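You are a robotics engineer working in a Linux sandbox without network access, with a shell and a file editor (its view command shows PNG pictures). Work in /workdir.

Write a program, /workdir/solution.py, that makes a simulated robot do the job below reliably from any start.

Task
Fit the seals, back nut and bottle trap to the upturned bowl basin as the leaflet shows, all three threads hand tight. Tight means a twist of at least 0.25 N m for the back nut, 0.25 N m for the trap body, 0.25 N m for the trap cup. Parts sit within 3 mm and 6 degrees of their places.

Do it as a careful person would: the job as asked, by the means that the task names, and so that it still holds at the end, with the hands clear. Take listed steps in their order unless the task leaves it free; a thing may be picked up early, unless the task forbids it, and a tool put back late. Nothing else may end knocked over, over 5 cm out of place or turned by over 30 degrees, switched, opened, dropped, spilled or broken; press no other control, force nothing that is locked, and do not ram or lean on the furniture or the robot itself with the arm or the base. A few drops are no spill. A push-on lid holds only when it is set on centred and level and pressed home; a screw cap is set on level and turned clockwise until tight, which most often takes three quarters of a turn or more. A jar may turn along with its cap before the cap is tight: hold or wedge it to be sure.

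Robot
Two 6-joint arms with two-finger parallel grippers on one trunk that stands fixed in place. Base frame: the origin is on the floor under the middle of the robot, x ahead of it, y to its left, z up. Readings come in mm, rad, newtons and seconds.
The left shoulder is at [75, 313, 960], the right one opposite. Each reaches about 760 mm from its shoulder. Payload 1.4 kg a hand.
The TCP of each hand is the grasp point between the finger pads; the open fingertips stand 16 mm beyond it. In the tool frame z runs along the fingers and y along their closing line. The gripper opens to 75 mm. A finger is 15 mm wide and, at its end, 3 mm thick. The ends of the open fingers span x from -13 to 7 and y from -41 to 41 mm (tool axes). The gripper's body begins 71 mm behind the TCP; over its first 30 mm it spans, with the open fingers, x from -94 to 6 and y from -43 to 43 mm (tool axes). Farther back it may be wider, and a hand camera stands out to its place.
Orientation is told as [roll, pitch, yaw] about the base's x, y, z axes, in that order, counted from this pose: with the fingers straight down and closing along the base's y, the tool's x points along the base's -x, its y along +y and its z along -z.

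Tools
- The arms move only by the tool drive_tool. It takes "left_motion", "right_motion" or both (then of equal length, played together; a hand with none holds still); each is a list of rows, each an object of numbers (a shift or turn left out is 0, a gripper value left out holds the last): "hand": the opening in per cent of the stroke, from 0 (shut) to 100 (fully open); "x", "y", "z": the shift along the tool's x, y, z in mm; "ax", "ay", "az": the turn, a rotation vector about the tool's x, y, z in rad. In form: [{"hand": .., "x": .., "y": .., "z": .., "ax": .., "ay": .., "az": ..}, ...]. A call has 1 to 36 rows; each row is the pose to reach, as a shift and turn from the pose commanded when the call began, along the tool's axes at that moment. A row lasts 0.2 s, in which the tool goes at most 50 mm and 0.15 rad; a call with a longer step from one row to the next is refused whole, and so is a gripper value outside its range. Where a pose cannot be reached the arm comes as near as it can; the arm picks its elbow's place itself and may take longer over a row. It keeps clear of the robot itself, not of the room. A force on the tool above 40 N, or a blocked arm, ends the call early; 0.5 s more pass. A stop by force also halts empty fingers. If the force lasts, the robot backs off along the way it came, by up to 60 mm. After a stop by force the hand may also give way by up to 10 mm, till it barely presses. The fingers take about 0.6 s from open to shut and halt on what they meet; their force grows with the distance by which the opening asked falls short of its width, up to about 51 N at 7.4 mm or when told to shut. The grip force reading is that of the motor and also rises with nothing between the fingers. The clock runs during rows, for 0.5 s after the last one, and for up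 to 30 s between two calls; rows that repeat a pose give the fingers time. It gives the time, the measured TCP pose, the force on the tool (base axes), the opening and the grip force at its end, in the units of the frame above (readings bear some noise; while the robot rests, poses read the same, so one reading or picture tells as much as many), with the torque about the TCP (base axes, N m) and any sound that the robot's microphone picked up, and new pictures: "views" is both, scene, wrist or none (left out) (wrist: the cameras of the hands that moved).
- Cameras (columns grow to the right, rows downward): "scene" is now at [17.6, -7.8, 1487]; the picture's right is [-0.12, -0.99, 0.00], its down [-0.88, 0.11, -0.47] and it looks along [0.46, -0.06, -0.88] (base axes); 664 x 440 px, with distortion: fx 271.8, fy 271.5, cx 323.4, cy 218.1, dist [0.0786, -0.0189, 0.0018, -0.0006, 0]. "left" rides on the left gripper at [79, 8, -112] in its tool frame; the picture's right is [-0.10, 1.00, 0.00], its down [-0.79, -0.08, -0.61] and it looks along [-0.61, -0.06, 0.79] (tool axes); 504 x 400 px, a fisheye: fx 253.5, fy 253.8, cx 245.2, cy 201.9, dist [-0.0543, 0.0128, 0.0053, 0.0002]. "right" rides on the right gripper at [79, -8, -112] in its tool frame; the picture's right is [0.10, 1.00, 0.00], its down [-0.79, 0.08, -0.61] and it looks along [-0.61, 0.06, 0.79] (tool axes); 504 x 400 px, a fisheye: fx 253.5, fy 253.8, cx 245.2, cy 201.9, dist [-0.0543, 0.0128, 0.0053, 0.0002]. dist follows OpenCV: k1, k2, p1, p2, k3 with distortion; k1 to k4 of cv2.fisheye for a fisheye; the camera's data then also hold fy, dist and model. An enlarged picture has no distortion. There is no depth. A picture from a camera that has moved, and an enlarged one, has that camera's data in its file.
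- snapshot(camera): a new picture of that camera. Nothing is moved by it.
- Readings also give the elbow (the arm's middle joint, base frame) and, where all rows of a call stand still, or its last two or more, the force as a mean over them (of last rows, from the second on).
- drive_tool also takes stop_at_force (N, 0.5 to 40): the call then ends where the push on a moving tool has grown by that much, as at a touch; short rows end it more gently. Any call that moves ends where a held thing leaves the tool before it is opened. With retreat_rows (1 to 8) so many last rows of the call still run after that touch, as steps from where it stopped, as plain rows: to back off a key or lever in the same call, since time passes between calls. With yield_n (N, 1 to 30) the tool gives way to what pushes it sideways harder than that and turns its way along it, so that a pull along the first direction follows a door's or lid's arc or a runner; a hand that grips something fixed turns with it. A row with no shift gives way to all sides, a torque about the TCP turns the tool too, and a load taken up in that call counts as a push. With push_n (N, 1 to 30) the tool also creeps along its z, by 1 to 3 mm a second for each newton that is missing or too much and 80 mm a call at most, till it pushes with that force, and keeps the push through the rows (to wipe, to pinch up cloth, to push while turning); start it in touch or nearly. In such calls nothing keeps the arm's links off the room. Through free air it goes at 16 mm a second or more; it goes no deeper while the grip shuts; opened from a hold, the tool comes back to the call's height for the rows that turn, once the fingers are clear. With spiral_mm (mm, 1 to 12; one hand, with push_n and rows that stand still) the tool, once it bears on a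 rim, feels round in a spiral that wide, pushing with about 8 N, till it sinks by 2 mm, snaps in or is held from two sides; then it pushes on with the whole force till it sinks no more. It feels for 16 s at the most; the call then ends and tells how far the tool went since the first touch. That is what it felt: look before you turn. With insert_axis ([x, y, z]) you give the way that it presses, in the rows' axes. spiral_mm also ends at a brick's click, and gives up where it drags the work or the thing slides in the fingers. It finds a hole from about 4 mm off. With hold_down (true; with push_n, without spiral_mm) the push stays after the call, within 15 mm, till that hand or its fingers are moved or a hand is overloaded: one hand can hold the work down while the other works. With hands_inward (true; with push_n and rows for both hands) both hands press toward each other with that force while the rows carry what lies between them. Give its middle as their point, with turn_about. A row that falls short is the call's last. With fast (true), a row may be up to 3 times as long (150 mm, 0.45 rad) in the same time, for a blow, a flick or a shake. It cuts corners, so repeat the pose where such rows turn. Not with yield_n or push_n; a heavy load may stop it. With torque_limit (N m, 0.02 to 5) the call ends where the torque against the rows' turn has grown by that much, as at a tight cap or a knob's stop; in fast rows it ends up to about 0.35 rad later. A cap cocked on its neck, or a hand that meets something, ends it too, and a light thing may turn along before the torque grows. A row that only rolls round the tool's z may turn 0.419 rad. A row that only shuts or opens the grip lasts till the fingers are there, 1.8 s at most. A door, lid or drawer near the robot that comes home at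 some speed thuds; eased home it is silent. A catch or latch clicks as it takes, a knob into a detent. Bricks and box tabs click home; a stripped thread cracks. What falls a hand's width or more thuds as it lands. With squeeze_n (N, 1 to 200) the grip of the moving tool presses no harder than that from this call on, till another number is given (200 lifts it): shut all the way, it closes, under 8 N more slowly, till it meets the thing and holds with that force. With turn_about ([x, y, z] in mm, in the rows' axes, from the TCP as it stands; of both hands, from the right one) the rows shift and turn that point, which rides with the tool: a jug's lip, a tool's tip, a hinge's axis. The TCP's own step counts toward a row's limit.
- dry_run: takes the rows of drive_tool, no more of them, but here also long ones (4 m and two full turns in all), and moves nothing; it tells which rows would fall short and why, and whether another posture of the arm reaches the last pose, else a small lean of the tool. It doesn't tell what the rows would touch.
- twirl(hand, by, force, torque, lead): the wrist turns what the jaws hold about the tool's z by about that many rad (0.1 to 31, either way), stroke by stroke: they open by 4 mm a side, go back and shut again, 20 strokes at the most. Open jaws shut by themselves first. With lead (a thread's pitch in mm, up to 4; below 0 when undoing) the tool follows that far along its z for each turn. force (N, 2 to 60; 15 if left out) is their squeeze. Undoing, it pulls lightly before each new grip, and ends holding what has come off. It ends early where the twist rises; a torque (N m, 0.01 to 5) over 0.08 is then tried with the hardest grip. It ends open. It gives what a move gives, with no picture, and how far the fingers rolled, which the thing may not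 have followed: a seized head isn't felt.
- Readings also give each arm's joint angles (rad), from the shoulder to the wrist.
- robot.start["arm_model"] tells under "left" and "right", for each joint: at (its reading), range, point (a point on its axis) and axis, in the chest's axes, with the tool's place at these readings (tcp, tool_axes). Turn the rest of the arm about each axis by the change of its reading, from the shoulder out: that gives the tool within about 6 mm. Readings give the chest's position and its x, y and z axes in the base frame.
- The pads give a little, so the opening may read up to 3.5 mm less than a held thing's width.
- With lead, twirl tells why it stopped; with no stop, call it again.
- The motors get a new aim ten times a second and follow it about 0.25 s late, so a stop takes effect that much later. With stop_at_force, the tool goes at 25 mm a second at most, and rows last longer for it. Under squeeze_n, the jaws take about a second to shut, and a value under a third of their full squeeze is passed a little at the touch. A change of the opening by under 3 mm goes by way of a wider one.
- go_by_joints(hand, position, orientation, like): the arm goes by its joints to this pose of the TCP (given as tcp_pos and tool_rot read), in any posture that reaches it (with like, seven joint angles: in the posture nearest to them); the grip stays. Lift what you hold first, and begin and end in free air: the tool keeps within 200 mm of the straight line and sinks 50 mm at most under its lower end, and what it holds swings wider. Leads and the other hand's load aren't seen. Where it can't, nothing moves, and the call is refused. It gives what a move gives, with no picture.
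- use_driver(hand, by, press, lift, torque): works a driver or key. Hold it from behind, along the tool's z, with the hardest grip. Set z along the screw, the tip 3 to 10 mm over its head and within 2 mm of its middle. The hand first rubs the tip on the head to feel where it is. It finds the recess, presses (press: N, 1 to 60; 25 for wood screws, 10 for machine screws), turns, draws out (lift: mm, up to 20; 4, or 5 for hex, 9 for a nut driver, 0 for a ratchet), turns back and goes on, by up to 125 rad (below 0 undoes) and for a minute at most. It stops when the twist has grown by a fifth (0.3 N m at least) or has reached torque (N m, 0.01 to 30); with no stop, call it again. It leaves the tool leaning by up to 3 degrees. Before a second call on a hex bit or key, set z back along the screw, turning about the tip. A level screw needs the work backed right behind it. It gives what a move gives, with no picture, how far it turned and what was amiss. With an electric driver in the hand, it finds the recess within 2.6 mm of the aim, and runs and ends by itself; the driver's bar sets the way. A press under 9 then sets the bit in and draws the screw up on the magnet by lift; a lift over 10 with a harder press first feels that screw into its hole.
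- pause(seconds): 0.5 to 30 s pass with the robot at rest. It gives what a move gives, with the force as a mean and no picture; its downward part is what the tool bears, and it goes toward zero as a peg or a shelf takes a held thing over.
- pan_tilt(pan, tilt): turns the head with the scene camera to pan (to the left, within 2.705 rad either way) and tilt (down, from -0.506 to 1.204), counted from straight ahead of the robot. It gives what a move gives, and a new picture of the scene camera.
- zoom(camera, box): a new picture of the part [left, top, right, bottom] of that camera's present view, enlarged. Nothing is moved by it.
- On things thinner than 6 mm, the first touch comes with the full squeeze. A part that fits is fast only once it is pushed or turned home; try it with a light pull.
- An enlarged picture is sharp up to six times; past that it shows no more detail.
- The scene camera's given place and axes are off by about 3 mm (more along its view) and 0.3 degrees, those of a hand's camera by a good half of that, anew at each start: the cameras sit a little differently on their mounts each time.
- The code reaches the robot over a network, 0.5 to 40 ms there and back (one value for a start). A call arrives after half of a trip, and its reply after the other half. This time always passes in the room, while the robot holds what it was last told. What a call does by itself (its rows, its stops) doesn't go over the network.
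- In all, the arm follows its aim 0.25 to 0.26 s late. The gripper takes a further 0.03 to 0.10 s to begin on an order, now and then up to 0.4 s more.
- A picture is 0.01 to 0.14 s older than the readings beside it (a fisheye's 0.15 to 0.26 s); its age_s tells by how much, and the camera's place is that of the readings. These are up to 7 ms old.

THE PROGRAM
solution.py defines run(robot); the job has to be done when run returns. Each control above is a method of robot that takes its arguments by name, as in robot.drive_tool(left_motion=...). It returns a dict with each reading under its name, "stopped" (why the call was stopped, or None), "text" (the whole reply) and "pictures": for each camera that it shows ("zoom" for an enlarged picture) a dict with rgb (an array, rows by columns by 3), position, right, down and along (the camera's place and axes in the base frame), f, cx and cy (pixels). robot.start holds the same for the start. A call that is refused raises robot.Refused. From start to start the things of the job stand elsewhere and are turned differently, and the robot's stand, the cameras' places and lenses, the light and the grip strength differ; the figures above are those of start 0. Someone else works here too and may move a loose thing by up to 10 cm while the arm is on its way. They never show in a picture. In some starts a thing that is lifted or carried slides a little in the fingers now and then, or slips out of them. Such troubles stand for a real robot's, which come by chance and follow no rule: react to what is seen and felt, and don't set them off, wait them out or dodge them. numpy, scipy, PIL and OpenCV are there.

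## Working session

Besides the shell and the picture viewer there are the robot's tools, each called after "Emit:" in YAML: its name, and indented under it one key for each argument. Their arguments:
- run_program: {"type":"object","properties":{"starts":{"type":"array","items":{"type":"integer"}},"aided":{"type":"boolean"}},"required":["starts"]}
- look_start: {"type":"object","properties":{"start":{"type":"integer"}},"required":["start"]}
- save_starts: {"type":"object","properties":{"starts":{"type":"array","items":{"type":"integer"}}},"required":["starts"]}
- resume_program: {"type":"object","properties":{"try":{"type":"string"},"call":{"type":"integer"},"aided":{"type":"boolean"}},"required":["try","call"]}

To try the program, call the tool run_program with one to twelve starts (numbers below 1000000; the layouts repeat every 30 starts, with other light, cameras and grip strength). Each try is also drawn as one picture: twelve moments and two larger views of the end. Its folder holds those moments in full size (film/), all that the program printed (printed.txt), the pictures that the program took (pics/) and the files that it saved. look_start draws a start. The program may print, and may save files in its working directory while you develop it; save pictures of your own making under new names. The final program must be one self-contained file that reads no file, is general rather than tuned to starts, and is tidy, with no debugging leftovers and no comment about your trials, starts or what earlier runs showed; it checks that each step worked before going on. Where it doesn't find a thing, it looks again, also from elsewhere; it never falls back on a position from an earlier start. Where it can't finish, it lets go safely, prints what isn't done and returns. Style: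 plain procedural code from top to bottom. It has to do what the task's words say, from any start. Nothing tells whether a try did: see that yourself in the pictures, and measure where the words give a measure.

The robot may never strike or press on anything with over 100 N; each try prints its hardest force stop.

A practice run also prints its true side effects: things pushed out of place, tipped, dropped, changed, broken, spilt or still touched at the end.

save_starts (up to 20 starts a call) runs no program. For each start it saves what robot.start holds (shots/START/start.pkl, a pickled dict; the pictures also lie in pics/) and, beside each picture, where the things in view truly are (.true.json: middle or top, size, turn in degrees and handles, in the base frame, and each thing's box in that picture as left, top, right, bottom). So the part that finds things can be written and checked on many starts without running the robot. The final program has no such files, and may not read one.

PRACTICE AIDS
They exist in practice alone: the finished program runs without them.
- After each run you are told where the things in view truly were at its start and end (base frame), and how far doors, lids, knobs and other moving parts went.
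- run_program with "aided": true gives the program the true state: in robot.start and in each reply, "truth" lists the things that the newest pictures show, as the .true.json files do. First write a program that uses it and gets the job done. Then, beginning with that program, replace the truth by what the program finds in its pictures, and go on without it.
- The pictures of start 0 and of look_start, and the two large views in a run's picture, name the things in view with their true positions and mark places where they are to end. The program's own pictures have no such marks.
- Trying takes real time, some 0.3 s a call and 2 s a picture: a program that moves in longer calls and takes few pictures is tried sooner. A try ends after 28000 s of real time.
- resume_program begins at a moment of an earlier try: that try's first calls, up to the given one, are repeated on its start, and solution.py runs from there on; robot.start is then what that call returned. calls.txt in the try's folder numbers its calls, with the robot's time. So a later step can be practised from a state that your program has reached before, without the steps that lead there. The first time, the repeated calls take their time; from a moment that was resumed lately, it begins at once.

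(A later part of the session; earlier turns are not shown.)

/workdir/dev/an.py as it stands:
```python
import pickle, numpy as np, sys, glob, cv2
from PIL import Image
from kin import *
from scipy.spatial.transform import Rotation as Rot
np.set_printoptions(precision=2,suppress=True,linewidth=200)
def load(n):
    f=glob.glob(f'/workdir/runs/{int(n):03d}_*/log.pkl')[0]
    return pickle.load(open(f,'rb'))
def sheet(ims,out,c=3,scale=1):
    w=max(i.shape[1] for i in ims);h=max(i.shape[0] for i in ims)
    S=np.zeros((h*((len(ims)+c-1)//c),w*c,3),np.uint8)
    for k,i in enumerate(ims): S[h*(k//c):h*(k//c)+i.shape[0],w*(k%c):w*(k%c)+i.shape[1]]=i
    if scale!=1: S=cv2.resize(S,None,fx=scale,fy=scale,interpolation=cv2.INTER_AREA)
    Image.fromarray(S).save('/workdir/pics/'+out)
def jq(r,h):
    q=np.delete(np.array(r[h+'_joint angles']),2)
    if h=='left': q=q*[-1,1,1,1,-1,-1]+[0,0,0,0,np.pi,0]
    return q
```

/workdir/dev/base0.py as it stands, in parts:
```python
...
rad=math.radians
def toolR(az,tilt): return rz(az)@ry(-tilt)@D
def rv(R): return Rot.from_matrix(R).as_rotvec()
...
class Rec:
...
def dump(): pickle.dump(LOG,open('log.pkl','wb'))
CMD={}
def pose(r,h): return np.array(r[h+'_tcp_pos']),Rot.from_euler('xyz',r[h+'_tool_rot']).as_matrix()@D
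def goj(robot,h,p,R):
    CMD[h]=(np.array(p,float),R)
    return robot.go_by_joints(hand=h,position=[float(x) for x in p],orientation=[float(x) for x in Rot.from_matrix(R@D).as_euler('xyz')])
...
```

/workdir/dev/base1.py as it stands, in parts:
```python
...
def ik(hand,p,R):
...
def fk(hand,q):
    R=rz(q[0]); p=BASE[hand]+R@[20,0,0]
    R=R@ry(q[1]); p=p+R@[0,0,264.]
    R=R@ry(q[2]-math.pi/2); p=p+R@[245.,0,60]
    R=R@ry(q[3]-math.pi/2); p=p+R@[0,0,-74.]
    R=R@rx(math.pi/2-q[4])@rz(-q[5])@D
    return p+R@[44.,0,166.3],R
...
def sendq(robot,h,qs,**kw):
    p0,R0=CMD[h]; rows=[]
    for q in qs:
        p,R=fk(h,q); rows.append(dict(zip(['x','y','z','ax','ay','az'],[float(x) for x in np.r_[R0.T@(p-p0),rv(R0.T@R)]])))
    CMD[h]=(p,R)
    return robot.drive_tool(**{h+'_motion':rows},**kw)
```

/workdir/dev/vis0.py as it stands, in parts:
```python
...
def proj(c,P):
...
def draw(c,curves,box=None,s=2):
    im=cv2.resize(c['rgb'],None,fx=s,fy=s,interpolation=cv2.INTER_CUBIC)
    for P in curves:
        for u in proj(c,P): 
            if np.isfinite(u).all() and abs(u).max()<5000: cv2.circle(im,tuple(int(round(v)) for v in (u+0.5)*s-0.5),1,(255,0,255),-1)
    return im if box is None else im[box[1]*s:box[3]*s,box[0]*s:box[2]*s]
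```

Emit:
run_program:
  starts: [1,31,61]

```text
start 1: the program ran to its end; ended at 91 s after 63 calls; force stops 0; side effects: none; picture: runs/006_start1/film.png
truly, at the start (base frame, mm): thick seal middle [693.0, 251.0, 729.0], turned 141.0 degrees; slip washer middle [438.0, 249.0, 742.0], turned -80.0 degrees; stepped washer middle [451.0, 175.0, 745.0], turned -80.0 degrees; dip tube middle [648.0, -455.0, 756.0], turned -11.0 degrees; cup seal middle [464.0, 102.0, 742.0], turned -80.0 degrees; back nut middle [355.0, -138.0, 731.0], turned -86.0 degrees; trap body middle [461.0, -448.0, 758.0], turned 115.0 degrees; trap cup middle [578.0, -390.0, 751.0], turned -117.0 degrees; washer board middle [451.0, 175.0, 732.0], turned -80.0 degrees
truly, at the end (base frame, mm): thick seal middle [693.0, 251.0, 729.0], turned 141.0 degrees; slip washer middle [438.0, 249.0, 742.0], turned -80.0 degrees; stepped washer middle [451.0, 175.0, 745.0], turned -80.0 degrees; dip tube middle [648.0, -455.0, 756.0], turned -11.0 degrees; cup seal middle [464.0, 102.0, 742.0], turned -80.0 degrees; back nut middle [355.0, -138.0, 731.0], turned -86.0 degrees; trap body middle [461.0, -448.0, 758.0], turned 115.0 degrees; trap cup middle [578.0, -390.0, 751.0], turned -117.0 degrees; bowl basin middle [535.0, -150.0, 782.0], turned -90.0 degrees; washer board middle [451.0, 175.0, 732.0], turned -80.0 degrees
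right hand would fall short: row 2 (row 2: joint 4 at its end (1 is at the shoulder); short by 348.0 mm and 0.0 rad; no clear posture reaches the last pose from here)
every row is in reach

start 31: the program ran to its end; ended at 92 s after 63 calls; force stops 0; side effects: none; picture: runs/006_start31/film.png
truly, at the start (base frame, mm): thick seal middle [693.0, 251.0, 729.0], turned 141.0 degrees; slip washer middle [438.0, 249.0, 742.0], turned -80.0 degrees; stepped washer middle [451.0, 175.0, 745.0], turned -80.0 degrees; dip tube middle [648.0, -455.0, 756.0], turned -11.0 degrees; cup seal middle [464.0, 102.0, 742.0], turned -80.0 degrees; back nut middle [355.0, -138.0, 731.0], turned -86.0 degrees; trap body middle [461.0, -448.0, 758.0], turned 115.0 degrees; trap cup middle [578.0, -390.0, 751.0], turned -117.0 degrees; washer board middle [451.0, 175.0, 732.0], turned -80.0 degrees; bowl basin middle [535.0, -150.0, 782.0], turned -90.0 degrees
truly, at the end (base frame, mm): thick seal middle [693.0, 251.0, 729.0], turned 141.0 degrees; slip washer middle [438.0, 249.0, 742.0], turned -80.0 degrees; stepped washer middle [451.0, 175.0, 745.0], turned -80.0 degrees; dip tube middle [648.0, -455.0, 756.0], turned -11.0 degrees; cup seal middle [464.0, 102.0, 742.0], turned -80.0 degrees; back nut middle [355.0, -138.0, 731.0], turned -86.0 degrees; trap body middle [461.0, -448.0, 758.0], turned 115.0 degrees; trap cup middle [578.0, -390.0, 751.0], turned -117.0 degrees; bowl basin middle [535.0, -150.0, 782.0], turned -90.0 degrees; washer board middle [451.0, 175.0, 732.0], turned -80.0 degrees
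right hand would fall short: row 2 (row 2: joint 4 at its end (1 is at the shoulder); short by 349.0 mm and 0.0 rad; no clear posture reaches the last pose from here)
every row is in reach

start 61: the program ran to its end; ended at 91 s after 63 calls; force stops 0; side effects: none; picture: runs/006_start61/film.png
truly, at the start (base frame, mm): thick seal middle [693.0, 251.0, 729.0], turned 141.0 degrees; slip washer middle [438.0, 249.0, 742.0], turned -80.0 degrees; stepped washer middle [451.0, 175.0, 745.0], turned -80.0 degrees; dip tube middle [648.0, -455.0, 756.0], turned -11.0 degrees; cup seal middle [464.0, 102.0, 742.0], turned -80.0 degrees; back nut middle [355.0, -138.0, 731.0], turned -86.0 degrees; trap body middle [461.0, -448.0, 758.0], turned 115.0 degrees; trap cup middle [578.0, -390.0, 751.0], turned -117.0 degrees; bowl basin middle [535.0, -150.0, 782.0], turned -90.0 degrees; washer board middle [451.0, 175.0, 732.0], turned -80.0 degrees
truly, at the end (base frame, mm): thick seal middle [693.0, 251.0, 729.0], turned 141.0 degrees; slip washer middle [438.0, 249.0, 742.0], turned -80.0 degrees; stepped washer middle [451.0, 175.0, 745.0], turned -80.0 degrees; dip tube middle [648.0, -455.0, 756.0], turned -11.0 degrees; cup seal middle [464.0, 102.0, 742.0], turned -80.0 degrees; back nut middle [355.0, -138.0, 731.0], turned -86.0 degrees; trap body middle [461.0, -448.0, 758.0], turned 115.0 degrees; trap cup middle [578.0, -390.0, 751.0], turned -117.0 degrees; bowl basin middle [535.0, -150.0, 782.0], turned -90.0 degrees; washer board middle [451.0, 175.0, 732.0], turned -80.0 degrees
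right hand would fall short: row 2 (row 2: joint 4 at its end (1 is at the shoulder); short by 348.0 mm and 0.0 rad; no clear posture reaches the last pose from here)
every row is in reach
```

```bash
cd /workdir/dev; ls ../runs; python3 - <<'EOF'
from an import *
for run in (6,7):
  L=load(run); h='right'
  for n,k,r,x in L[3:]:
    if n in('drive_tool','pause') and x['tag']:
        q,_=ik(h,*x['cmd'][h]); 
        qm=ik(h,np.array(r[h+'_tcp_pos']),Rot.from_euler('xyz',r[h+'_tool_rot']).as_matrix()@D)[0]
        if x['tag']=='pre': q0=q+np.radians(3)*np.array([1,1,-1,-1,1,1.])
        if run==6 or 'dith' in x['tag'] or x['tag'] in('step 1.0','step -2.4'): print(f"{x['tag']:14s}",np.degrees(jq(r,h)-q0)*[1,1,-1,-1,1,1],round(x['wall'],1))
EOF
```

```text
003_start1
004_start1
005_start1
006_start1
006_start31
006_start61
pre            [-3.09 -1.21 -1.85 -2.2  -2.45 -2.25] 0.8
step -2        [-2.46 -1.21 -1.85 -2.25 -2.51 -2.36] 0.7
step -1        [-1.25 -1.09 -1.62 -2.25 -1.71 -1.85] 0.6
step -0.5      [-0.97 -1.09 -0.82 -1.97 -1.13 -1.1 ] 0.6
step 0         [-0.39 -1.09 -0.82 -1.16 -0.62 -0.87] 1.3
step 0         [-0.39 -0.98 -0.65 -1.16 -0.5  -0.87] 0.7
step 0.1       [-0.39 -0.86 -0.53 -1.16 -0.5  -0.76] 0.6
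step 0.2       [-0.28 -0.81 -0.42 -1.16 -0.45 -0.7 ] 0.6
step 0.3       [-0.17 -0.69 -0.42 -0.76 -0.45 -0.47] 0.6
step 0.4       [ 0.01 -0.69 -0.36 -0.71 -0.1  -0.36] 0.5
step 0.6       [ 0.12 -0.46 -0.24 -0.36 -0.1  -0.3 ] 0.7
step 0.8       [ 0.41 -0.46 -0.24  0.1   0.18 -0.07] 1.4
step 1.0       [ 0.52 -0.06  0.04  0.33  0.36  0.04] 0.7
step 1.0       [ 0.52 -0.06  0.16  0.33  0.36  0.1 ] 0.8
step 0.5       [ 0.52 -0.06  0.04  0.33  0.36  0.1 ] 0.7
step 0         [ 0.24 -0.06  0.04  0.33  0.3   0.04] 0.8
step -0.5      [-0.05 -0.18  0.04  0.33  0.18  0.04] 0.7
step -1        [-0.68 -0.18 -0.42  0.21 -0.45 -0.3 ] 0.7
step -1.5      [-0.85 -0.18 -0.76 -0.59 -0.62 -0.59] 1.4
step -2        [-1.37 -0.29 -1.22 -1.39 -1.13 -0.87] 0.7
step -2.2      [-1.66 -0.41 -1.22 -1.68 -1.31 -1.16] 0.9
step -2.4      [-2.   -0.81 -1.85 -1.68 -1.82 -1.67] 0.6
step -2.4      [-2.   -0.81 -1.85 -1.68 -1.94 -1.85] 0.7
pause          [-2.06 -0.86 -1.96 -1.68 -1.94 -1.85] 3.9
dither 2.0 1   [-0.05 -0.41 -0.65 -0.36 -0.22 -0.3 ] 3.5
dither 2.0 2   [-0.05  0.22 -0.02  0.04 -0.1  -0.19] 4.5
dither -2.0 2  [-0.05  0.22 -0.42  0.21  0.07 -0.07] 5.1
dither 3 1     [0.01 0.51 0.04 0.33 0.18 0.1 ] 3.4
dither -3 1    [ 0.01 -0.06 -0.76  0.1  -0.05 -0.07] 2.6
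dither -3 1    [-29.96  -4.76 -16.46 -16.86  -3.43  20.33] 2.8
pre            [-2.78 -1.89 -2.44 -2.39 -2.22 -2.27] 0.8
step -2        [-2.38 -1.89 -2.44 -2.28 -2.28 -2.27] 0.8
step -1        [-1.35 -1.83 -2.33 -1.7  -1.82 -1.76] 0.8
step -0.5      [-1.06 -1.49 -1.41 -1.19 -1.31 -1.3 ] 0.8
step 0         [-0.37 -0.91 -0.9  -0.67 -0.79 -0.55] 1.5
step 0         [-0.37 -0.91 -0.9  -0.67 -0.68 -0.5 ] 0.7
step 0.1       [-0.14 -0.91 -0.84 -0.67 -0.27 -0.5 ] 0.8
step 0.2       [-0.14 -0.91 -0.72 -0.56 -0.27 -0.5 ] 0.7
step 0.3       [-0.09 -0.68 -0.44 -0.56 -0.27 -0.38] 0.7
step 0.4       [-0.09 -0.63 -0.32 -0.38 -0.27 -0.27] 0.8
step 0.6       [ 0.31 -0.4  -0.21 -0.21  0.13 -0.09] 0.8
step 0.8       [ 0.43 -0.11  0.19 -0.21  0.18  0.02] 1.5
step 1.0       [ 0.83 -0.11  0.31  0.42  0.41  0.31] 0.8
step 1.0       [0.83 0.   0.31 0.53 0.53 0.42] 0.7
step 0.5       [ 0.66 -0.11  0.31  0.53  0.53  0.42] 0.7
step 0         [ 0.43 -0.11  0.31  0.53  0.41  0.31] 0.7
step -0.5      [-0.09 -0.11  0.31  0.02  0.18  0.14] 0.7
step -1        [-0.49 -0.23 -0.09 -0.5  -0.1  -0.09] 0.8
step -1.5      [-1.06 -0.23 -1.01 -0.9  -0.62 -0.55] 1.5
step -2        [-1.46 -0.63 -1.3  -1.47 -1.08 -0.95] 0.8
step -2.2      [-1.69 -1.31 -2.1  -1.47 -1.48 -1.47] 0.7
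step -2.4      [-2.15 -1.31 -2.21 -1.87 -1.82 -1.64] 0.7
step -2.4      [-2.09 -1.31 -2.21 -1.87 -1.82 -1.87] 0.7
pause          [-2.15 -1.43 -2.21 -1.87 -1.82 -1.87] 3.9
dither 2.0 1   [-0.14 -0.68 -0.61 -0.1  -0.22 -0.27] 3.4
dither 2.0 2   [ 0.14  0.    0.08 -0.21  0.01  0.02] 4.5
dither -2.0 2  [0.03 0.4  0.08 0.13 0.01 0.02] 5.3
dither 3 1     [ 0.14  0.69 -0.32  0.13  0.01  0.14] 3.2
dither -3 1    [ 0.03 -0.51 -0.84  0.13 -0.1   0.02] 2.5Traceback (most recent call last):
  File "<stdin>", line 3, in <module>
  File "/workdir/dev/an.py", line 7, in load
    f=glob.glob(f'/workdir/runs/{int(n):03d}_*/log.pkl')[0]
      ~~~~~~~~~~~~~~~~~~~~~~~~~~~~~~~~~~~~~~~~~~~~~~~~~~^^^
IndexError: list index out of range
```

```bash
cd /workdir/dev; python3 - <<'EOF'
from an import *
from vis0 import *
L=load(4)
def hand(w):
    segs=[]
    for s in(-1,1):
        h=w/2
        tip=[(-6,h,16),(1,h,16),(1,h+3,16),(-6,h+3,16)]
        mid=[(-13,h,-5),(7,h,-5),(7,h+4,-5),(-13,h+4,-5)]
        base=[(-60,h,-71),(7,h,-71),(7,h+30,-71),(-60,h+30,-71)]
        for A in(tip,mid,base):
            for i in range(4): segs.append((np.array(A[i])*[1,s,1],np.array(A[(i+1)%4])*[1,s,1]))
        for A,B in((tip,mid),(mid,base)):
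            for i in range(4): segs.append((np.array(A[i])*[1,s,1],np.array(B[i])*[1,s,1]))
    return np.vstack([np.linspace(a,b,12) for a,b in segs])
def box(lo,hi):
    import itertools
    C=[np.array(c) for c in itertools.product(*zip(lo,hi))]
    return np.vstack([np.linspace(a,b,12) for a in C for b in C if (a!=b).sum()==1])
ims=[]
n,k,r,x=L[3]; h='left'
def P(r,h,pts): return pts@(Rot.from_euler('xyz',r[h+'_tool_rot']).as_matrix()@D).T+r[h+'_tcp_pos']
ims.append(draw(r['pictures'][h],[P(r,h,hand(75))],box=(80,140,430,340),s=3))
for i in (len(L)-4,):
    r=L[i][2]; print(L[i][0],L[i+1][0])
for i,(n,k,r,x) in enumerate(L):
    if n=='zoom' and k['camera']=='scene':
        r0=L[i-1][2]; w=r0['right_gripper_width']
        if w>50: ims.append(draw(r['pictures']['zoom'],[P(r0,'right',np.vstack([hand(w),box((-94,-43,-101),(6,43,-71)),box((69,-18,-122),(89,2,-102))]))],box=(230,0,530,200),s=3))
sheet(ims,'a.png',2)
EOF
```

```text
zoom go_by_joints
```

View /workdir/pics/a.png

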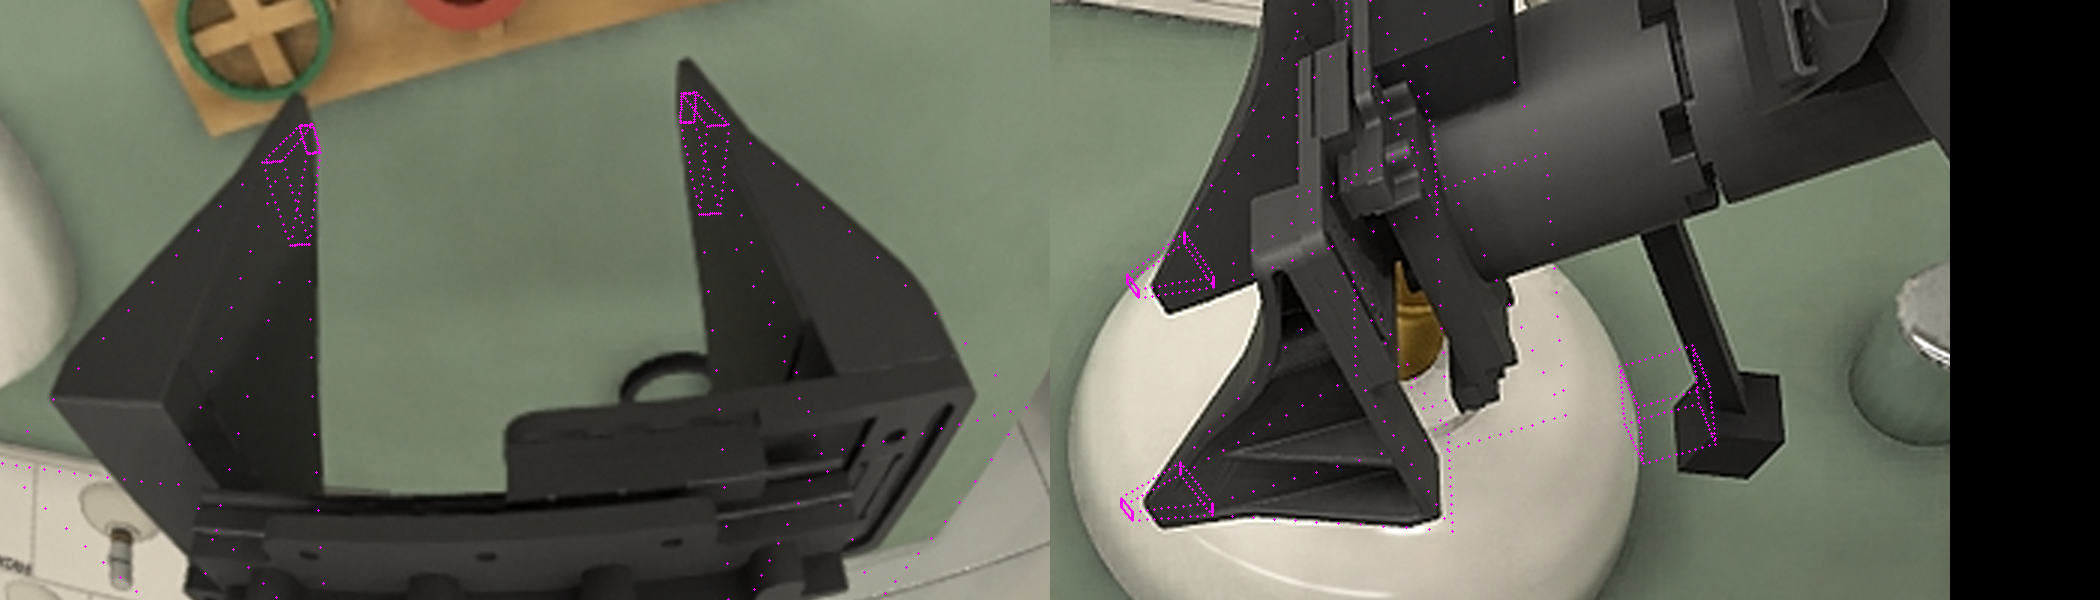

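```bash
cd /workdir/dev; python3 - <<'EOF'
from an import *
ims=[pickle.load(open(f'../shots/{s}/start.pkl','rb'))['pictures']['scene']['rgb'][:330,60:600] for s in range(6,30)]
sheet(ims,'a.png',4,0.85)
EOF
```

```text
(no output)
```

View /workdir/pics/a.png

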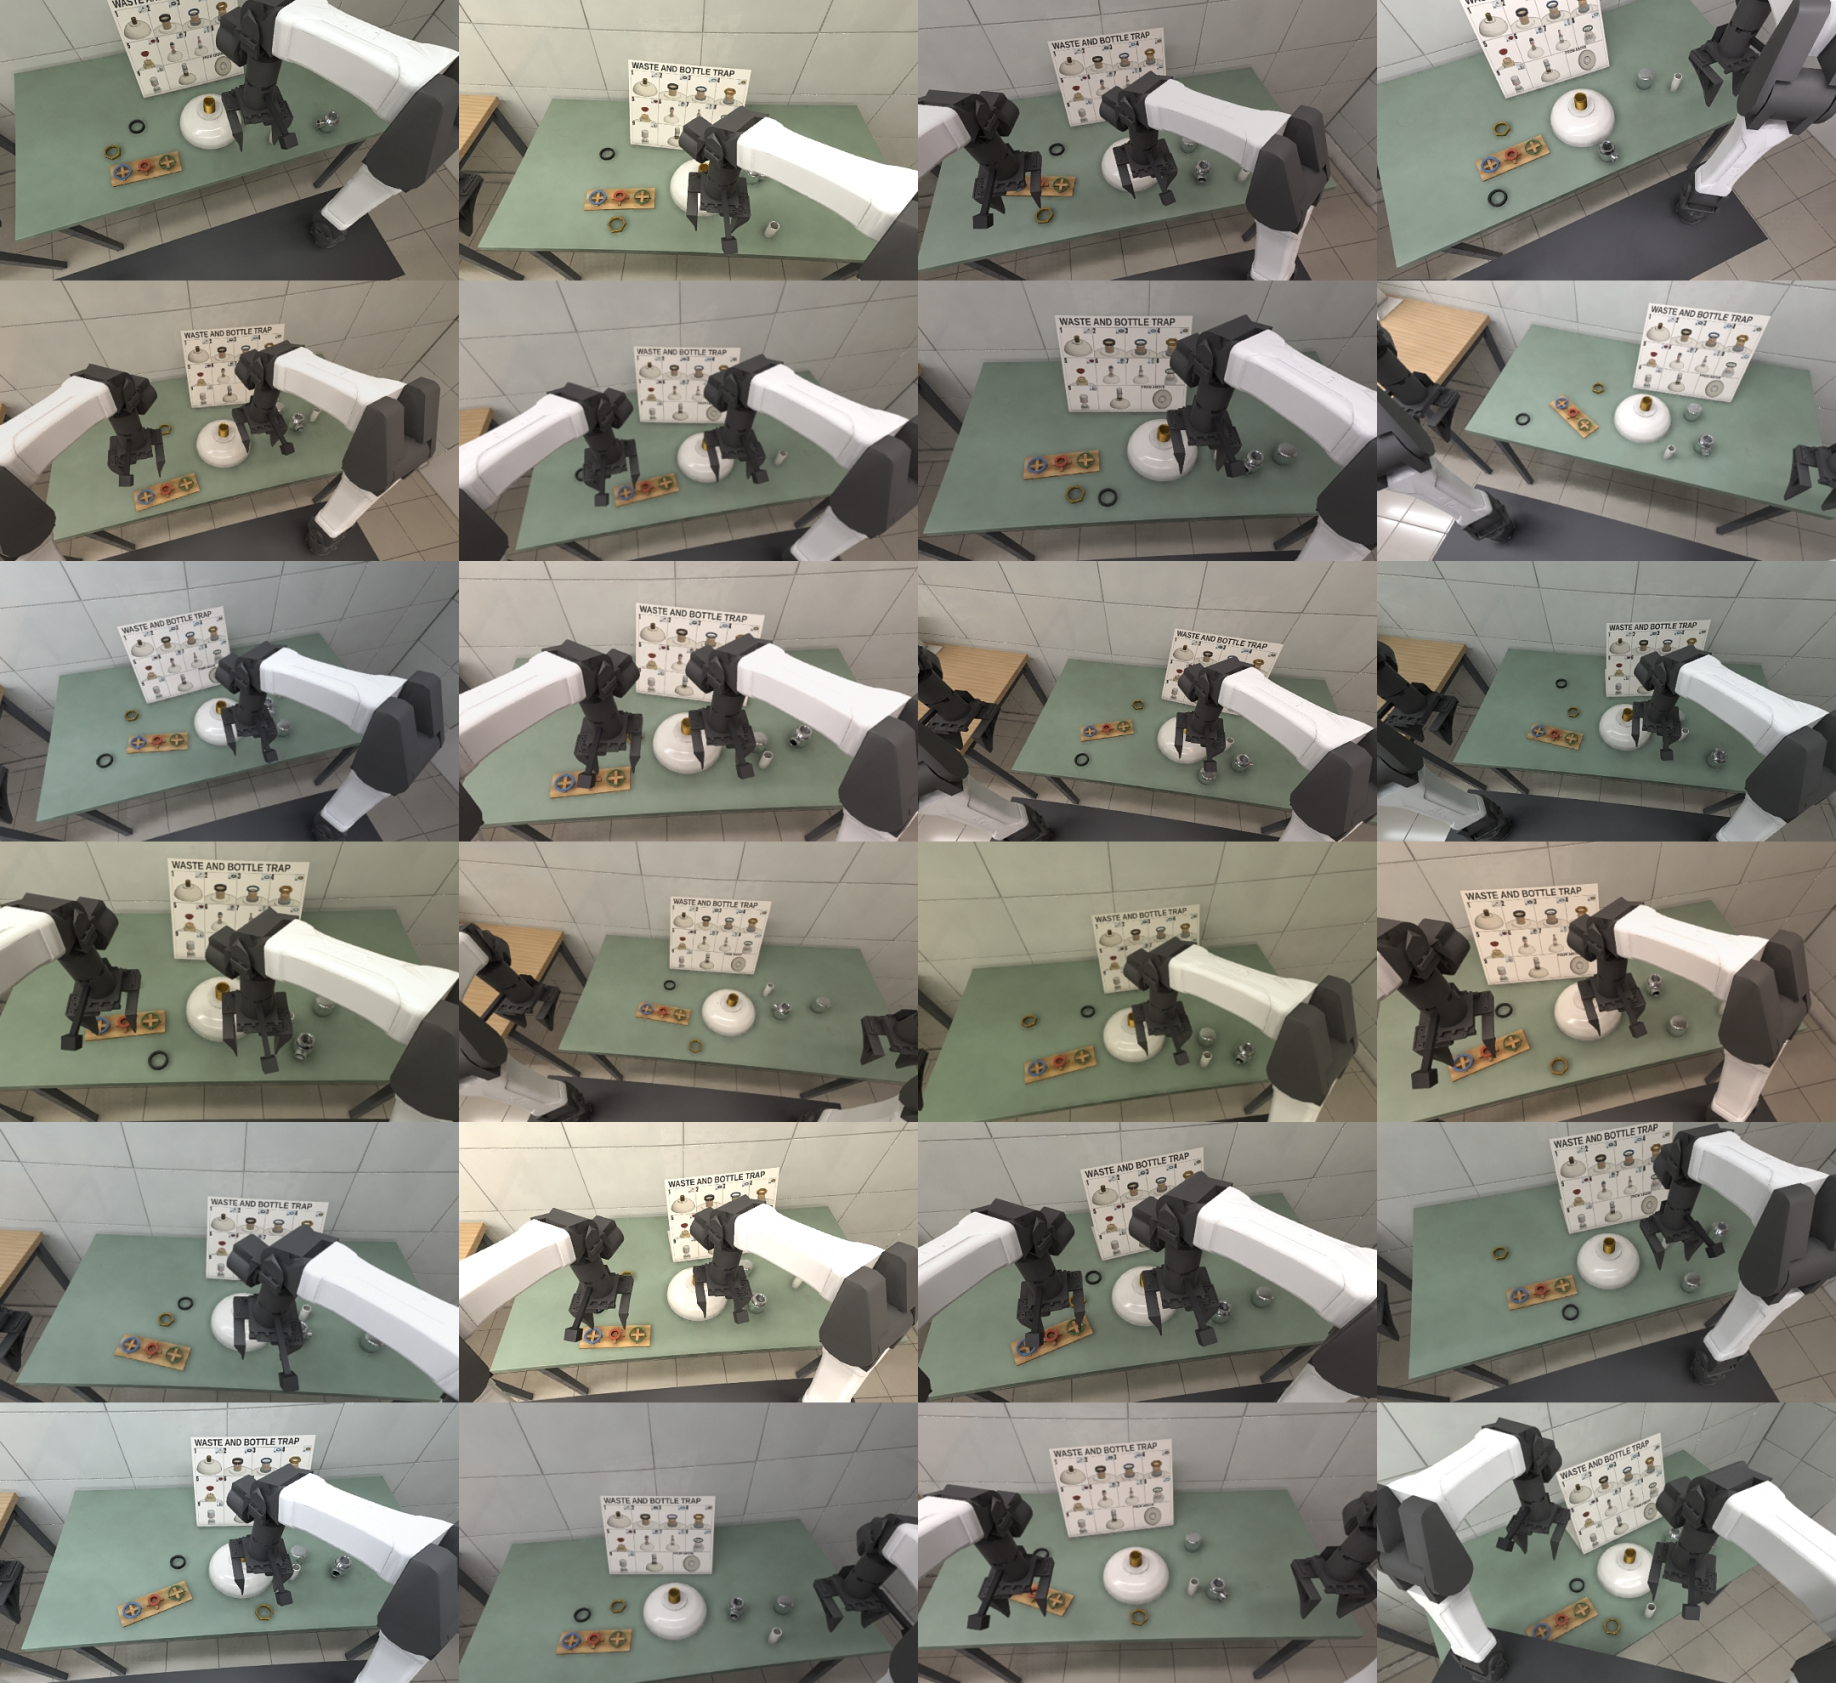

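```bash
cd /workdir/dev; cat base0.py base1.py > ../solution.py; sed -n '/^def camR/,/^def circ/p' vis0.py | head -n -1 >> ../solution.py; cat >> ../solution.py <<'EOF'
LO=np.array([-2.583,-1.536,0.035,-1.536,0.035,-2.059]);HI=np.array([3.019,2.059,3.054,1.536,3.107,2.059])
def ok(h,p,R,m=6):
    q,marg=ik(h,np.array(p,float),R)
    return marg>m and (q>LO+0.05).all() and (q<HI-0.05).all()
def run(robot):
    robot=Rec(robot)
    try: main(robot)
    finally: dump()
def zoomat(robot,camera,cam,P,rad_mm):
    u=proj(cam,P)[0]; d=np.linalg.norm(P-cam['position']); w=rad_mm/d*cam['f']
    H,W=cam['rgb'].shape[:2]
    return robot.zoom(camera=camera,box=[float(max(0,u[0]-w)),float(max(0,u[1]-w)),float(min(W,u[0]+w)),float(min(H,u[1]+w))])
def jmove(robot,h,p,R,**kw):
    q0=ik(h,*CMD[h])[0]; q1=ik(h,np.array(p,float),R)[0]
    for n in range(1,34):
        qs=[q0+(q1-q0)*i/n for i in range(n+1)]; F=[fk(h,q) for q in qs]
        if all(np.linalg.norm(a[0]-b[0])<40 and np.linalg.norm(rv(a[1].T@b[1]))<0.14 for a,b in zip(F,F[1:])): break
    return sendq(robot,h,qs[1:]+[q1,q1],**kw)
def main(robot):
    T={}
    def upd(r):
        for t in r.get('truth',[]): T[t['name']]=np.array(t['centre'])
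    upd(robot.start)
    for h in ['left','right']: CMD[h]=pose(robot.start,h)
    park={'left':[230,500,990],'right':[230,-500,990]}
    for h in park: goj(robot,h,park[h],toolR(rad(30 if h=='left' else -30),0))
    robot.tag='scene'
    r=robot.pan_tilt(pan=-0.1,tilt=1.0); upd(r); cam=r['pictures']['scene']
    for y in (-420,-70,280):
        robot.tag='tile'; upd(zoomat(robot,'scene',cam,np.array([510,y,740.]),215))
    robot.tag='all'; upd(robot.zoom(camera='scene',box=[140,100,510,340]))
    rng=np.random.default_rng(int(robot.start['left_tcp_pos'][0]*10))
    if 'bowl basin' not in T:
        print('no basin'); return
    B=np.r_[T['bowl basin'][:2],839.]
    robot.tag='bowl basin'; zoomat(robot,'scene',cam,B-[0,0,70],135)
    def look(h,n,p,R,c,rr):
        robot.tag='go'
        r=jmove(robot,h,p,R)
        robot.tag=n
        p,R=pose(r,h); s=1 if h=='left' else -1
        c0=robot.start['pictures'][h]; p0,R0=pose(robot.start,h); M=R@R0.T
        cam=dict(c0,position=p+M@(c0['position']-p0),right=M@c0['right'],down=M@c0['down'],along=M@c0['along'])
        upd(zoomat(robot,h,cam,c,rr))
    for h in ('right','left'):
        C=[]
        for i in range(400):
            az,t,dz=rng.uniform(-120,120),rng.uniform(-15,58),rng.uniform(45,75)
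            if ok(h,B+[0,0,dz],toolR(rad(az),rad(t))) and abs(az-(20 if h=='right' else -35))<85: C.append((az,t,dz))
        C=sorted(C[:14 if h=='right' else 8])
        if C: jmove(robot,h,[330,-250 if h=='right' else 250,950],toolR(0,rad(20)))
        for az,t,dz in C: look(h,'bowl basin',B+[0,0,dz],toolR(rad(az),rad(t)),B-[0,0,25],75)
        if C: jmove(robot,h,[330,-250 if h=='right' else 250,950],toolR(0,rad(20)))
        for n in (['trap body','trap body','dip tube','trap cup'] if h=='right' else ['cup seal','stepped washer','slip washer','thick seal','back nut']):
            if n not in T: continue
            top=T[n]+[0,0,T[n][2]-725 if h=='right' else 0]
            for i in range(400):
                az,t=rng.uniform(-45,45),rng.uniform(0,50)
                R=toolR(rad(az),rad(t)); p=top+[0,0,60]-R[:,2]*10
                if ok(h,p,R) and (p+R@[86,0,-122])[2]>(830 if h=='right' else 790): look(h,n,p,R,T[n],60); break
        p,R=CMD[h]; jmove(robot,h,[330,-400 if h=='right' else 300,950],toolR(0,rad(20)))
        jmove(robot,h,park[h],toolR(rad(30 if h=='left' else -30),0))
EOF
```

```text
(no output)
```

Emit:
run_program:
  starts: [0,3,7,17,18,20,23,29]
  aided: true

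```text
start 0: the program ran to its end; ended at 82 s after 78 calls; force stops 0; side effects: none; picture: runs/007_start0/film.png
truly, at the start (base frame, mm): thick seal middle [587.0, 323.0, 729.0], turned 126.0 degrees; slip washer middle [470.0, 298.0, 742.0], turned -93.0 degrees; stepped washer middle [465.0, 223.0, 745.0], turned -93.0 degrees; dip tube middle [515.0, -248.0, 756.0], turned 88.0 degrees; cup seal middle [461.0, 148.0, 742.0], turned -93.0 degrees; back nut middle [639.0, 197.0, 731.0], turned 86.0 degrees; trap body middle [376.0, -239.0, 758.0], turned -27.0 degrees; trap cup middle [466.0, -437.0, 751.0], turned 5.0 degrees; bowl basin middle [535.0, -50.0, 782.0], turned -90.0 degrees; washer board middle [465.0, 223.0, 732.0], turned -93.0 degrees
truly, at the end (base frame, mm): thick seal middle [587.0, 323.0, 729.0], turned 126.0 degrees; slip washer middle [470.0, 298.0, 742.0], turned -93.0 degrees; stepped washer middle [465.0, 223.0, 745.0], turned -93.0 degrees; dip tube middle [515.0, -248.0, 756.0], turned 88.0 degrees; cup seal middle [461.0, 148.0, 742.0], turned -93.0 degrees; back nut middle [639.0, 197.0, 731.0], turned 86.0 degrees; trap body middle [376.0, -239.0, 758.0], turned -27.0 degrees; trap cup middle [466.0, -437.0, 751.0], turned 5.0 degrees; washer board middle [465.0, 223.0, 732.0], turned -93.0 degrees

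start 3: the program ran to its end; ended at 80 s after 78 calls; force stops 0; side effects: none; picture: runs/007_start3/film.png
truly, at the start (base frame, mm): thick seal middle [363.0, 267.0, 729.0], turned 111.0 degrees; slip washer middle [493.0, 230.0, 742.0], turned -90.0 degrees; stepped washer middle [493.0, 155.0, 745.0], turned -90.0 degrees; dip tube middle [531.0, -361.0, 756.0], turned -78.0 degrees; cup seal middle [492.0, 80.0, 742.0], turned -90.0 degrees; back nut middle [623.0, 81.0, 731.0], turned -108.0 degrees; trap body middle [607.0, -295.0, 758.0], turned -173.0 degrees; trap cup middle [463.0, -281.0, 751.0], turned 127.0 degrees; bowl basin middle [535.0, -100.0, 782.0], turned -90.0 degrees; washer board middle [493.0, 155.0, 732.0], turned -90.0 degrees
truly, at the end (base frame, mm): thick seal middle [363.0, 267.0, 729.0], turned 111.0 degrees; slip washer middle [493.0, 230.0, 742.0], turned -90.0 degrees; stepped washer middle [493.0, 155.0, 745.0], turned -90.0 degrees; dip tube middle [531.0, -361.0, 756.0], turned -78.0 degrees; cup seal middle [492.0, 80.0, 742.0], turned -90.0 degrees; back nut middle [623.0, 81.0, 731.0], turned -108.0 degrees; trap body middle [607.0, -295.0, 758.0], turned -173.0 degrees; trap cup middle [463.0, -281.0, 751.0], turned 127.0 degrees

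start 7: the program ran to its end; ended at 82 s after 78 calls; force stops 0; side effects: none; picture: runs/007_start7/film.png
truly, at the start (base frame, mm): thick seal middle [674.0, 319.0, 729.0], turned 10.0 degrees; slip washer middle [469.0, 308.0, 742.0], turned -86.0 degrees; stepped washer middle [473.0, 233.0, 745.0], turned -86.0 degrees; dip tube middle [364.0, -259.0, 756.0], turned 67.0 degrees; cup seal middle [478.0, 158.0, 742.0], turned -86.0 degrees; back nut middle [376.0, 229.0, 731.0], turned 11.0 degrees; trap body middle [578.0, -234.0, 758.0], turned 170.0 degrees; trap cup middle [571.0, -371.0, 751.0], turned -106.0 degrees; bowl basin middle [535.0, -50.0, 782.0], turned -90.0 degrees; washer board middle [473.0, 233.0, 732.0], turned -86.0 degrees
truly, at the end (base frame, mm): thick seal middle [674.0, 319.0, 729.0], turned 10.0 degrees; slip washer middle [469.0, 308.0, 742.0], turned -86.0 degrees; stepped washer middle [473.0, 233.0, 745.0], turned -86.0 degrees; dip tube middle [364.0, -259.0, 756.0], turned 67.0 degrees; cup seal middle [478.0, 158.0, 742.0], turned -86.0 degrees; back nut middle [376.0, 229.0, 731.0], turned 11.0 degrees; trap body middle [578.0, -234.0, 758.0], turned 170.0 degrees; trap cup middle [571.0, -371.0, 751.0], turned -106.0 degrees; washer board middle [473.0, 233.0, 732.0], turned -86.0 degrees

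start 17: the program ran to its end; ended at 78 s after 76 calls; force stops 0; side effects: none; picture: runs/007_start17/film.png
truly, at the start (base frame, mm): thick seal middle [763.0, 285.0, 729.0], turned 71.0 degrees; slip washer middle [465.0, 325.0, 742.0], turned -98.0 degrees; stepped washer middle [454.0, 251.0, 745.0], turned -98.0 degrees; dip tube middle [502.0, -290.0, 756.0], turned 68.0 degrees; cup seal middle [443.0, 177.0, 742.0], turned -98.0 degrees; back nut middle [590.0, 195.0, 731.0], turned -63.0 degrees; trap body middle [409.0, -413.0, 758.0], turned -105.0 degrees; trap cup middle [588.0, -274.0, 751.0], turned -66.0 degrees; bowl basin middle [535.0, -50.0, 782.0], turned -90.0 degrees; washer board middle [454.0, 251.0, 732.0], turned -98.0 degrees
truly, at the end (base frame, mm): thick seal middle [763.0, 285.0, 729.0], turned 71.0 degrees; slip washer middle [465.0, 325.0, 742.0], turned -98.0 degrees; stepped washer middle [454.0, 251.0, 745.0], turned -98.0 degrees; dip tube middle [502.0, -290.0, 756.0], turned 68.0 degrees; cup seal middle [443.0, 177.0, 742.0], turned -98.0 degrees; back nut middle [590.0, 195.0, 731.0], turned -63.0 degrees; trap body middle [409.0, -413.0, 758.0], turned -105.0 degrees; trap cup middle [588.0, -274.0, 751.0], turned -66.0 degrees; washer board middle [454.0, 251.0, 732.0], turned -98.0 degrees

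start 18: the program ran to its end; ended at 81 s after 78 calls; force stops 0; side effects: none; picture: runs/007_start18/film.png
truly, at the start (base frame, mm): thick seal middle [359.0, 186.0, 729.0], turned -170.0 degrees; slip washer middle [470.0, 370.0, 742.0], turned -84.0 degrees; stepped washer middle [478.0, 296.0, 745.0], turned -84.0 degrees; dip tube middle [470.0, -193.0, 756.0], turned -174.0 degrees; cup seal middle [487.0, 221.0, 742.0], turned -84.0 degrees; back nut middle [630.0, 307.0, 731.0], turned 53.0 degrees; trap body middle [384.0, -227.0, 758.0], turned 65.0 degrees; trap cup middle [528.0, -313.0, 751.0], turned -117.0 degrees; washer board middle [478.0, 296.0, 732.0], turned -84.0 degrees; bowl basin middle [535.0, 0.0, 782.0], turned -90.0 degrees
truly, at the end (base frame, mm): thick seal middle [359.0, 186.0, 729.0], turned -170.0 degrees; slip washer middle [470.0, 370.0, 742.0], turned -84.0 degrees; stepped washer middle [478.0, 296.0, 745.0], turned -84.0 degrees; dip tube middle [470.0, -193.0, 756.0], turned -174.0 degrees; cup seal middle [487.0, 221.0, 742.0], turned -84.0 degrees; back nut middle [630.0, 307.0, 731.0], turned 53.0 degrees; trap body middle [384.0, -227.0, 758.0], turned 65.0 degrees; trap cup middle [528.0, -313.0, 751.0], turned -117.0 degrees; washer board middle [478.0, 296.0, 732.0], turned -84.0 degrees

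start 20: the program ran to its end; ended at 82 s after 78 calls; force stops 0; side effects: none; picture: runs/007_start20/film.png
truly, at the start (base frame, mm): thick seal middle [669.0, 122.0, 729.0], turned -80.0 degrees; slip washer middle [435.0, 290.0, 742.0], turned -81.0 degrees; stepped washer middle [446.0, 216.0, 745.0], turned -81.0 degrees; dip tube middle [379.0, -276.0, 756.0], turned 68.0 degrees; cup seal middle [457.0, 141.0, 742.0], turned -81.0 degrees; back nut middle [649.0, 346.0, 731.0], turned 22.0 degrees; trap body middle [383.0, -411.0, 758.0], turned 44.0 degrees; trap cup middle [468.0, -308.0, 751.0], turned -27.0 degrees; bowl basin middle [535.0, -50.0, 782.0], turned -90.0 degrees; washer board middle [446.0, 216.0, 732.0], turned -81.0 degrees
truly, at the end (base frame, mm): thick seal middle [669.0, 122.0, 729.0], turned -80.0 degrees; slip washer middle [435.0, 290.0, 742.0], turned -81.0 degrees; stepped washer middle [446.0, 216.0, 745.0], turned -81.0 degrees; dip tube middle [379.0, -276.0, 756.0], turned 68.0 degrees; cup seal middle [457.0, 141.0, 742.0], turned -81.0 degrees; back nut middle [649.0, 346.0, 731.0], turned 22.0 degrees; trap body middle [383.0, -411.0, 758.0], turned 44.0 degrees; trap cup middle [468.0, -308.0, 751.0], turned -27.0 degrees; washer board middle [446.0, 216.0, 732.0], turned -81.0 degrees

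start 23: the program ran to its end; ended at 81 s after 78 calls; force stops 0; side effects: none; picture: runs/007_start23/film.png
truly, at the start (base frame, mm): thick seal middle [504.0, 275.0, 729.0], turned 87.0 degrees; slip washer middle [381.0, 273.0, 742.0], turned -93.0 degrees; stepped washer middle [377.0, 198.0, 745.0], turned -93.0 degrees; dip tube middle [545.0, -485.0, 756.0], turned -133.0 degrees; cup seal middle [373.0, 123.0, 742.0], turned -93.0 degrees; back nut middle [633.0, 174.0, 731.0], turned 158.0 degrees; trap body middle [462.0, -308.0, 758.0], turned -76.0 degrees; trap cup middle [626.0, -298.0, 751.0], turned -127.0 degrees; washer board middle [377.0, 198.0, 732.0], turned -93.0 degrees; bowl basin middle [535.0, -100.0, 782.0], turned -90.0 degrees
truly, at the end (base frame, mm): thick seal middle [504.0, 275.0, 729.0], turned 87.0 degrees; slip washer middle [381.0, 273.0, 742.0], turned -93.0 degrees; stepped washer middle [377.0, 198.0, 745.0], turned -93.0 degrees; dip tube middle [545.0, -485.0, 756.0], turned -133.0 degrees; cup seal middle [373.0, 123.0, 742.0], turned -93.0 degrees; back nut middle [633.0, 174.0, 731.0], turned 158.0 degrees; trap body middle [462.0, -308.0, 758.0], turned -76.0 degrees; trap cup middle [626.0, -298.0, 751.0], turned -127.0 degrees; washer board middle [377.0, 198.0, 732.0], turned -93.0 degrees

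start 29: the program ran to its end; ended at 78 s after 78 calls; force stops 0; side effects: none; picture: runs/007_start29/film.png
truly, at the start (base frame, mm): thick seal middle [412.0, 195.0, 729.0], turned -64.0 degrees; slip washer middle [212.0, 258.0, 742.0], turned -46.0 degrees; stepped washer middle [264.0, 204.0, 745.0], turned -46.0 degrees; dip tube middle [358.0, -77.0, 756.0], turned -135.0 degrees; cup seal middle [316.0, 149.0, 742.0], turned -46.0 degrees; back nut middle [284.0, 37.0, 731.0], turned 126.0 degrees; trap body middle [699.0, -133.0, 758.0], turned -178.0 degrees; trap cup middle [684.0, -262.0, 751.0], turned -130.0 degrees; washer board middle [264.0, 204.0, 732.0], turned -46.0 degrees; bowl basin middle [520.0, 25.0, 782.0], turned -45.0 degrees
truly, at the end (base frame, mm): thick seal middle [412.0, 195.0, 729.0], turned -64.0 degrees; slip washer middle [212.0, 258.0, 742.0], turned -46.0 degrees; stepped washer middle [264.0, 204.0, 745.0], turned -46.0 degrees; dip tube middle [358.0, -77.0, 756.0], turned -135.0 degrees; cup seal middle [316.0, 149.0, 742.0], turned -46.0 degrees; back nut middle [284.0, 37.0, 731.0], turned 126.0 degrees; trap body middle [699.0, -133.0, 758.0], turned -178.0 degrees; trap cup middle [684.0, -262.0, 751.0], turned -130.0 degrees; washer board middle [264.0, 204.0, 732.0], turned -46.0 degrees
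```

```bash
ls /workdir/runs
```

```text
003_start1
004_start1
005_start1
006_start1
006_start31
006_start61
007_start0
007_start17
007_start18
007_start20
007_start23
007_start29
007_start3
007_start7
```

```bash
cd /workdir/dev; cat >> an.py <<'EOF'
def load(n,s=None):
    f=glob.glob(f'/workdir/runs/{int(n):03d}_start{"*" if s is None else s}/log.pkl')[0]
    return pickle.load(open(f,'rb'))
def zooms(L,tag=None): return [r['pictures']['zoom'] for n,k,r,x in L if n=='zoom' and (tag is None or x['tag']==tag)]
EOF
python3 - <<'EOF'
from an import *
ims=[]
for s in [0,3,7,17,18,20,23,29]:
    L=load(7,s); z=zooms(L,'trap body'); ims+=[z[0]['rgb'][52:452,52:452]] if s in(0,3,17) else [z[1]['rgb'][52:452,52:452]]
for s in [0,3,17,23]:
    L=load(7,s); ims.append(zooms(L,'trap cup')[0]['rgb'][52:452,52:452])
for s in [0,3,17,23]:
    L=load(7,s); ims.append(zooms(L,'bowl basin')[5]['rgb'][52:452,52:452])
sheet(ims,'a.png',4,1)
EOF
```

```text
(no output)
```

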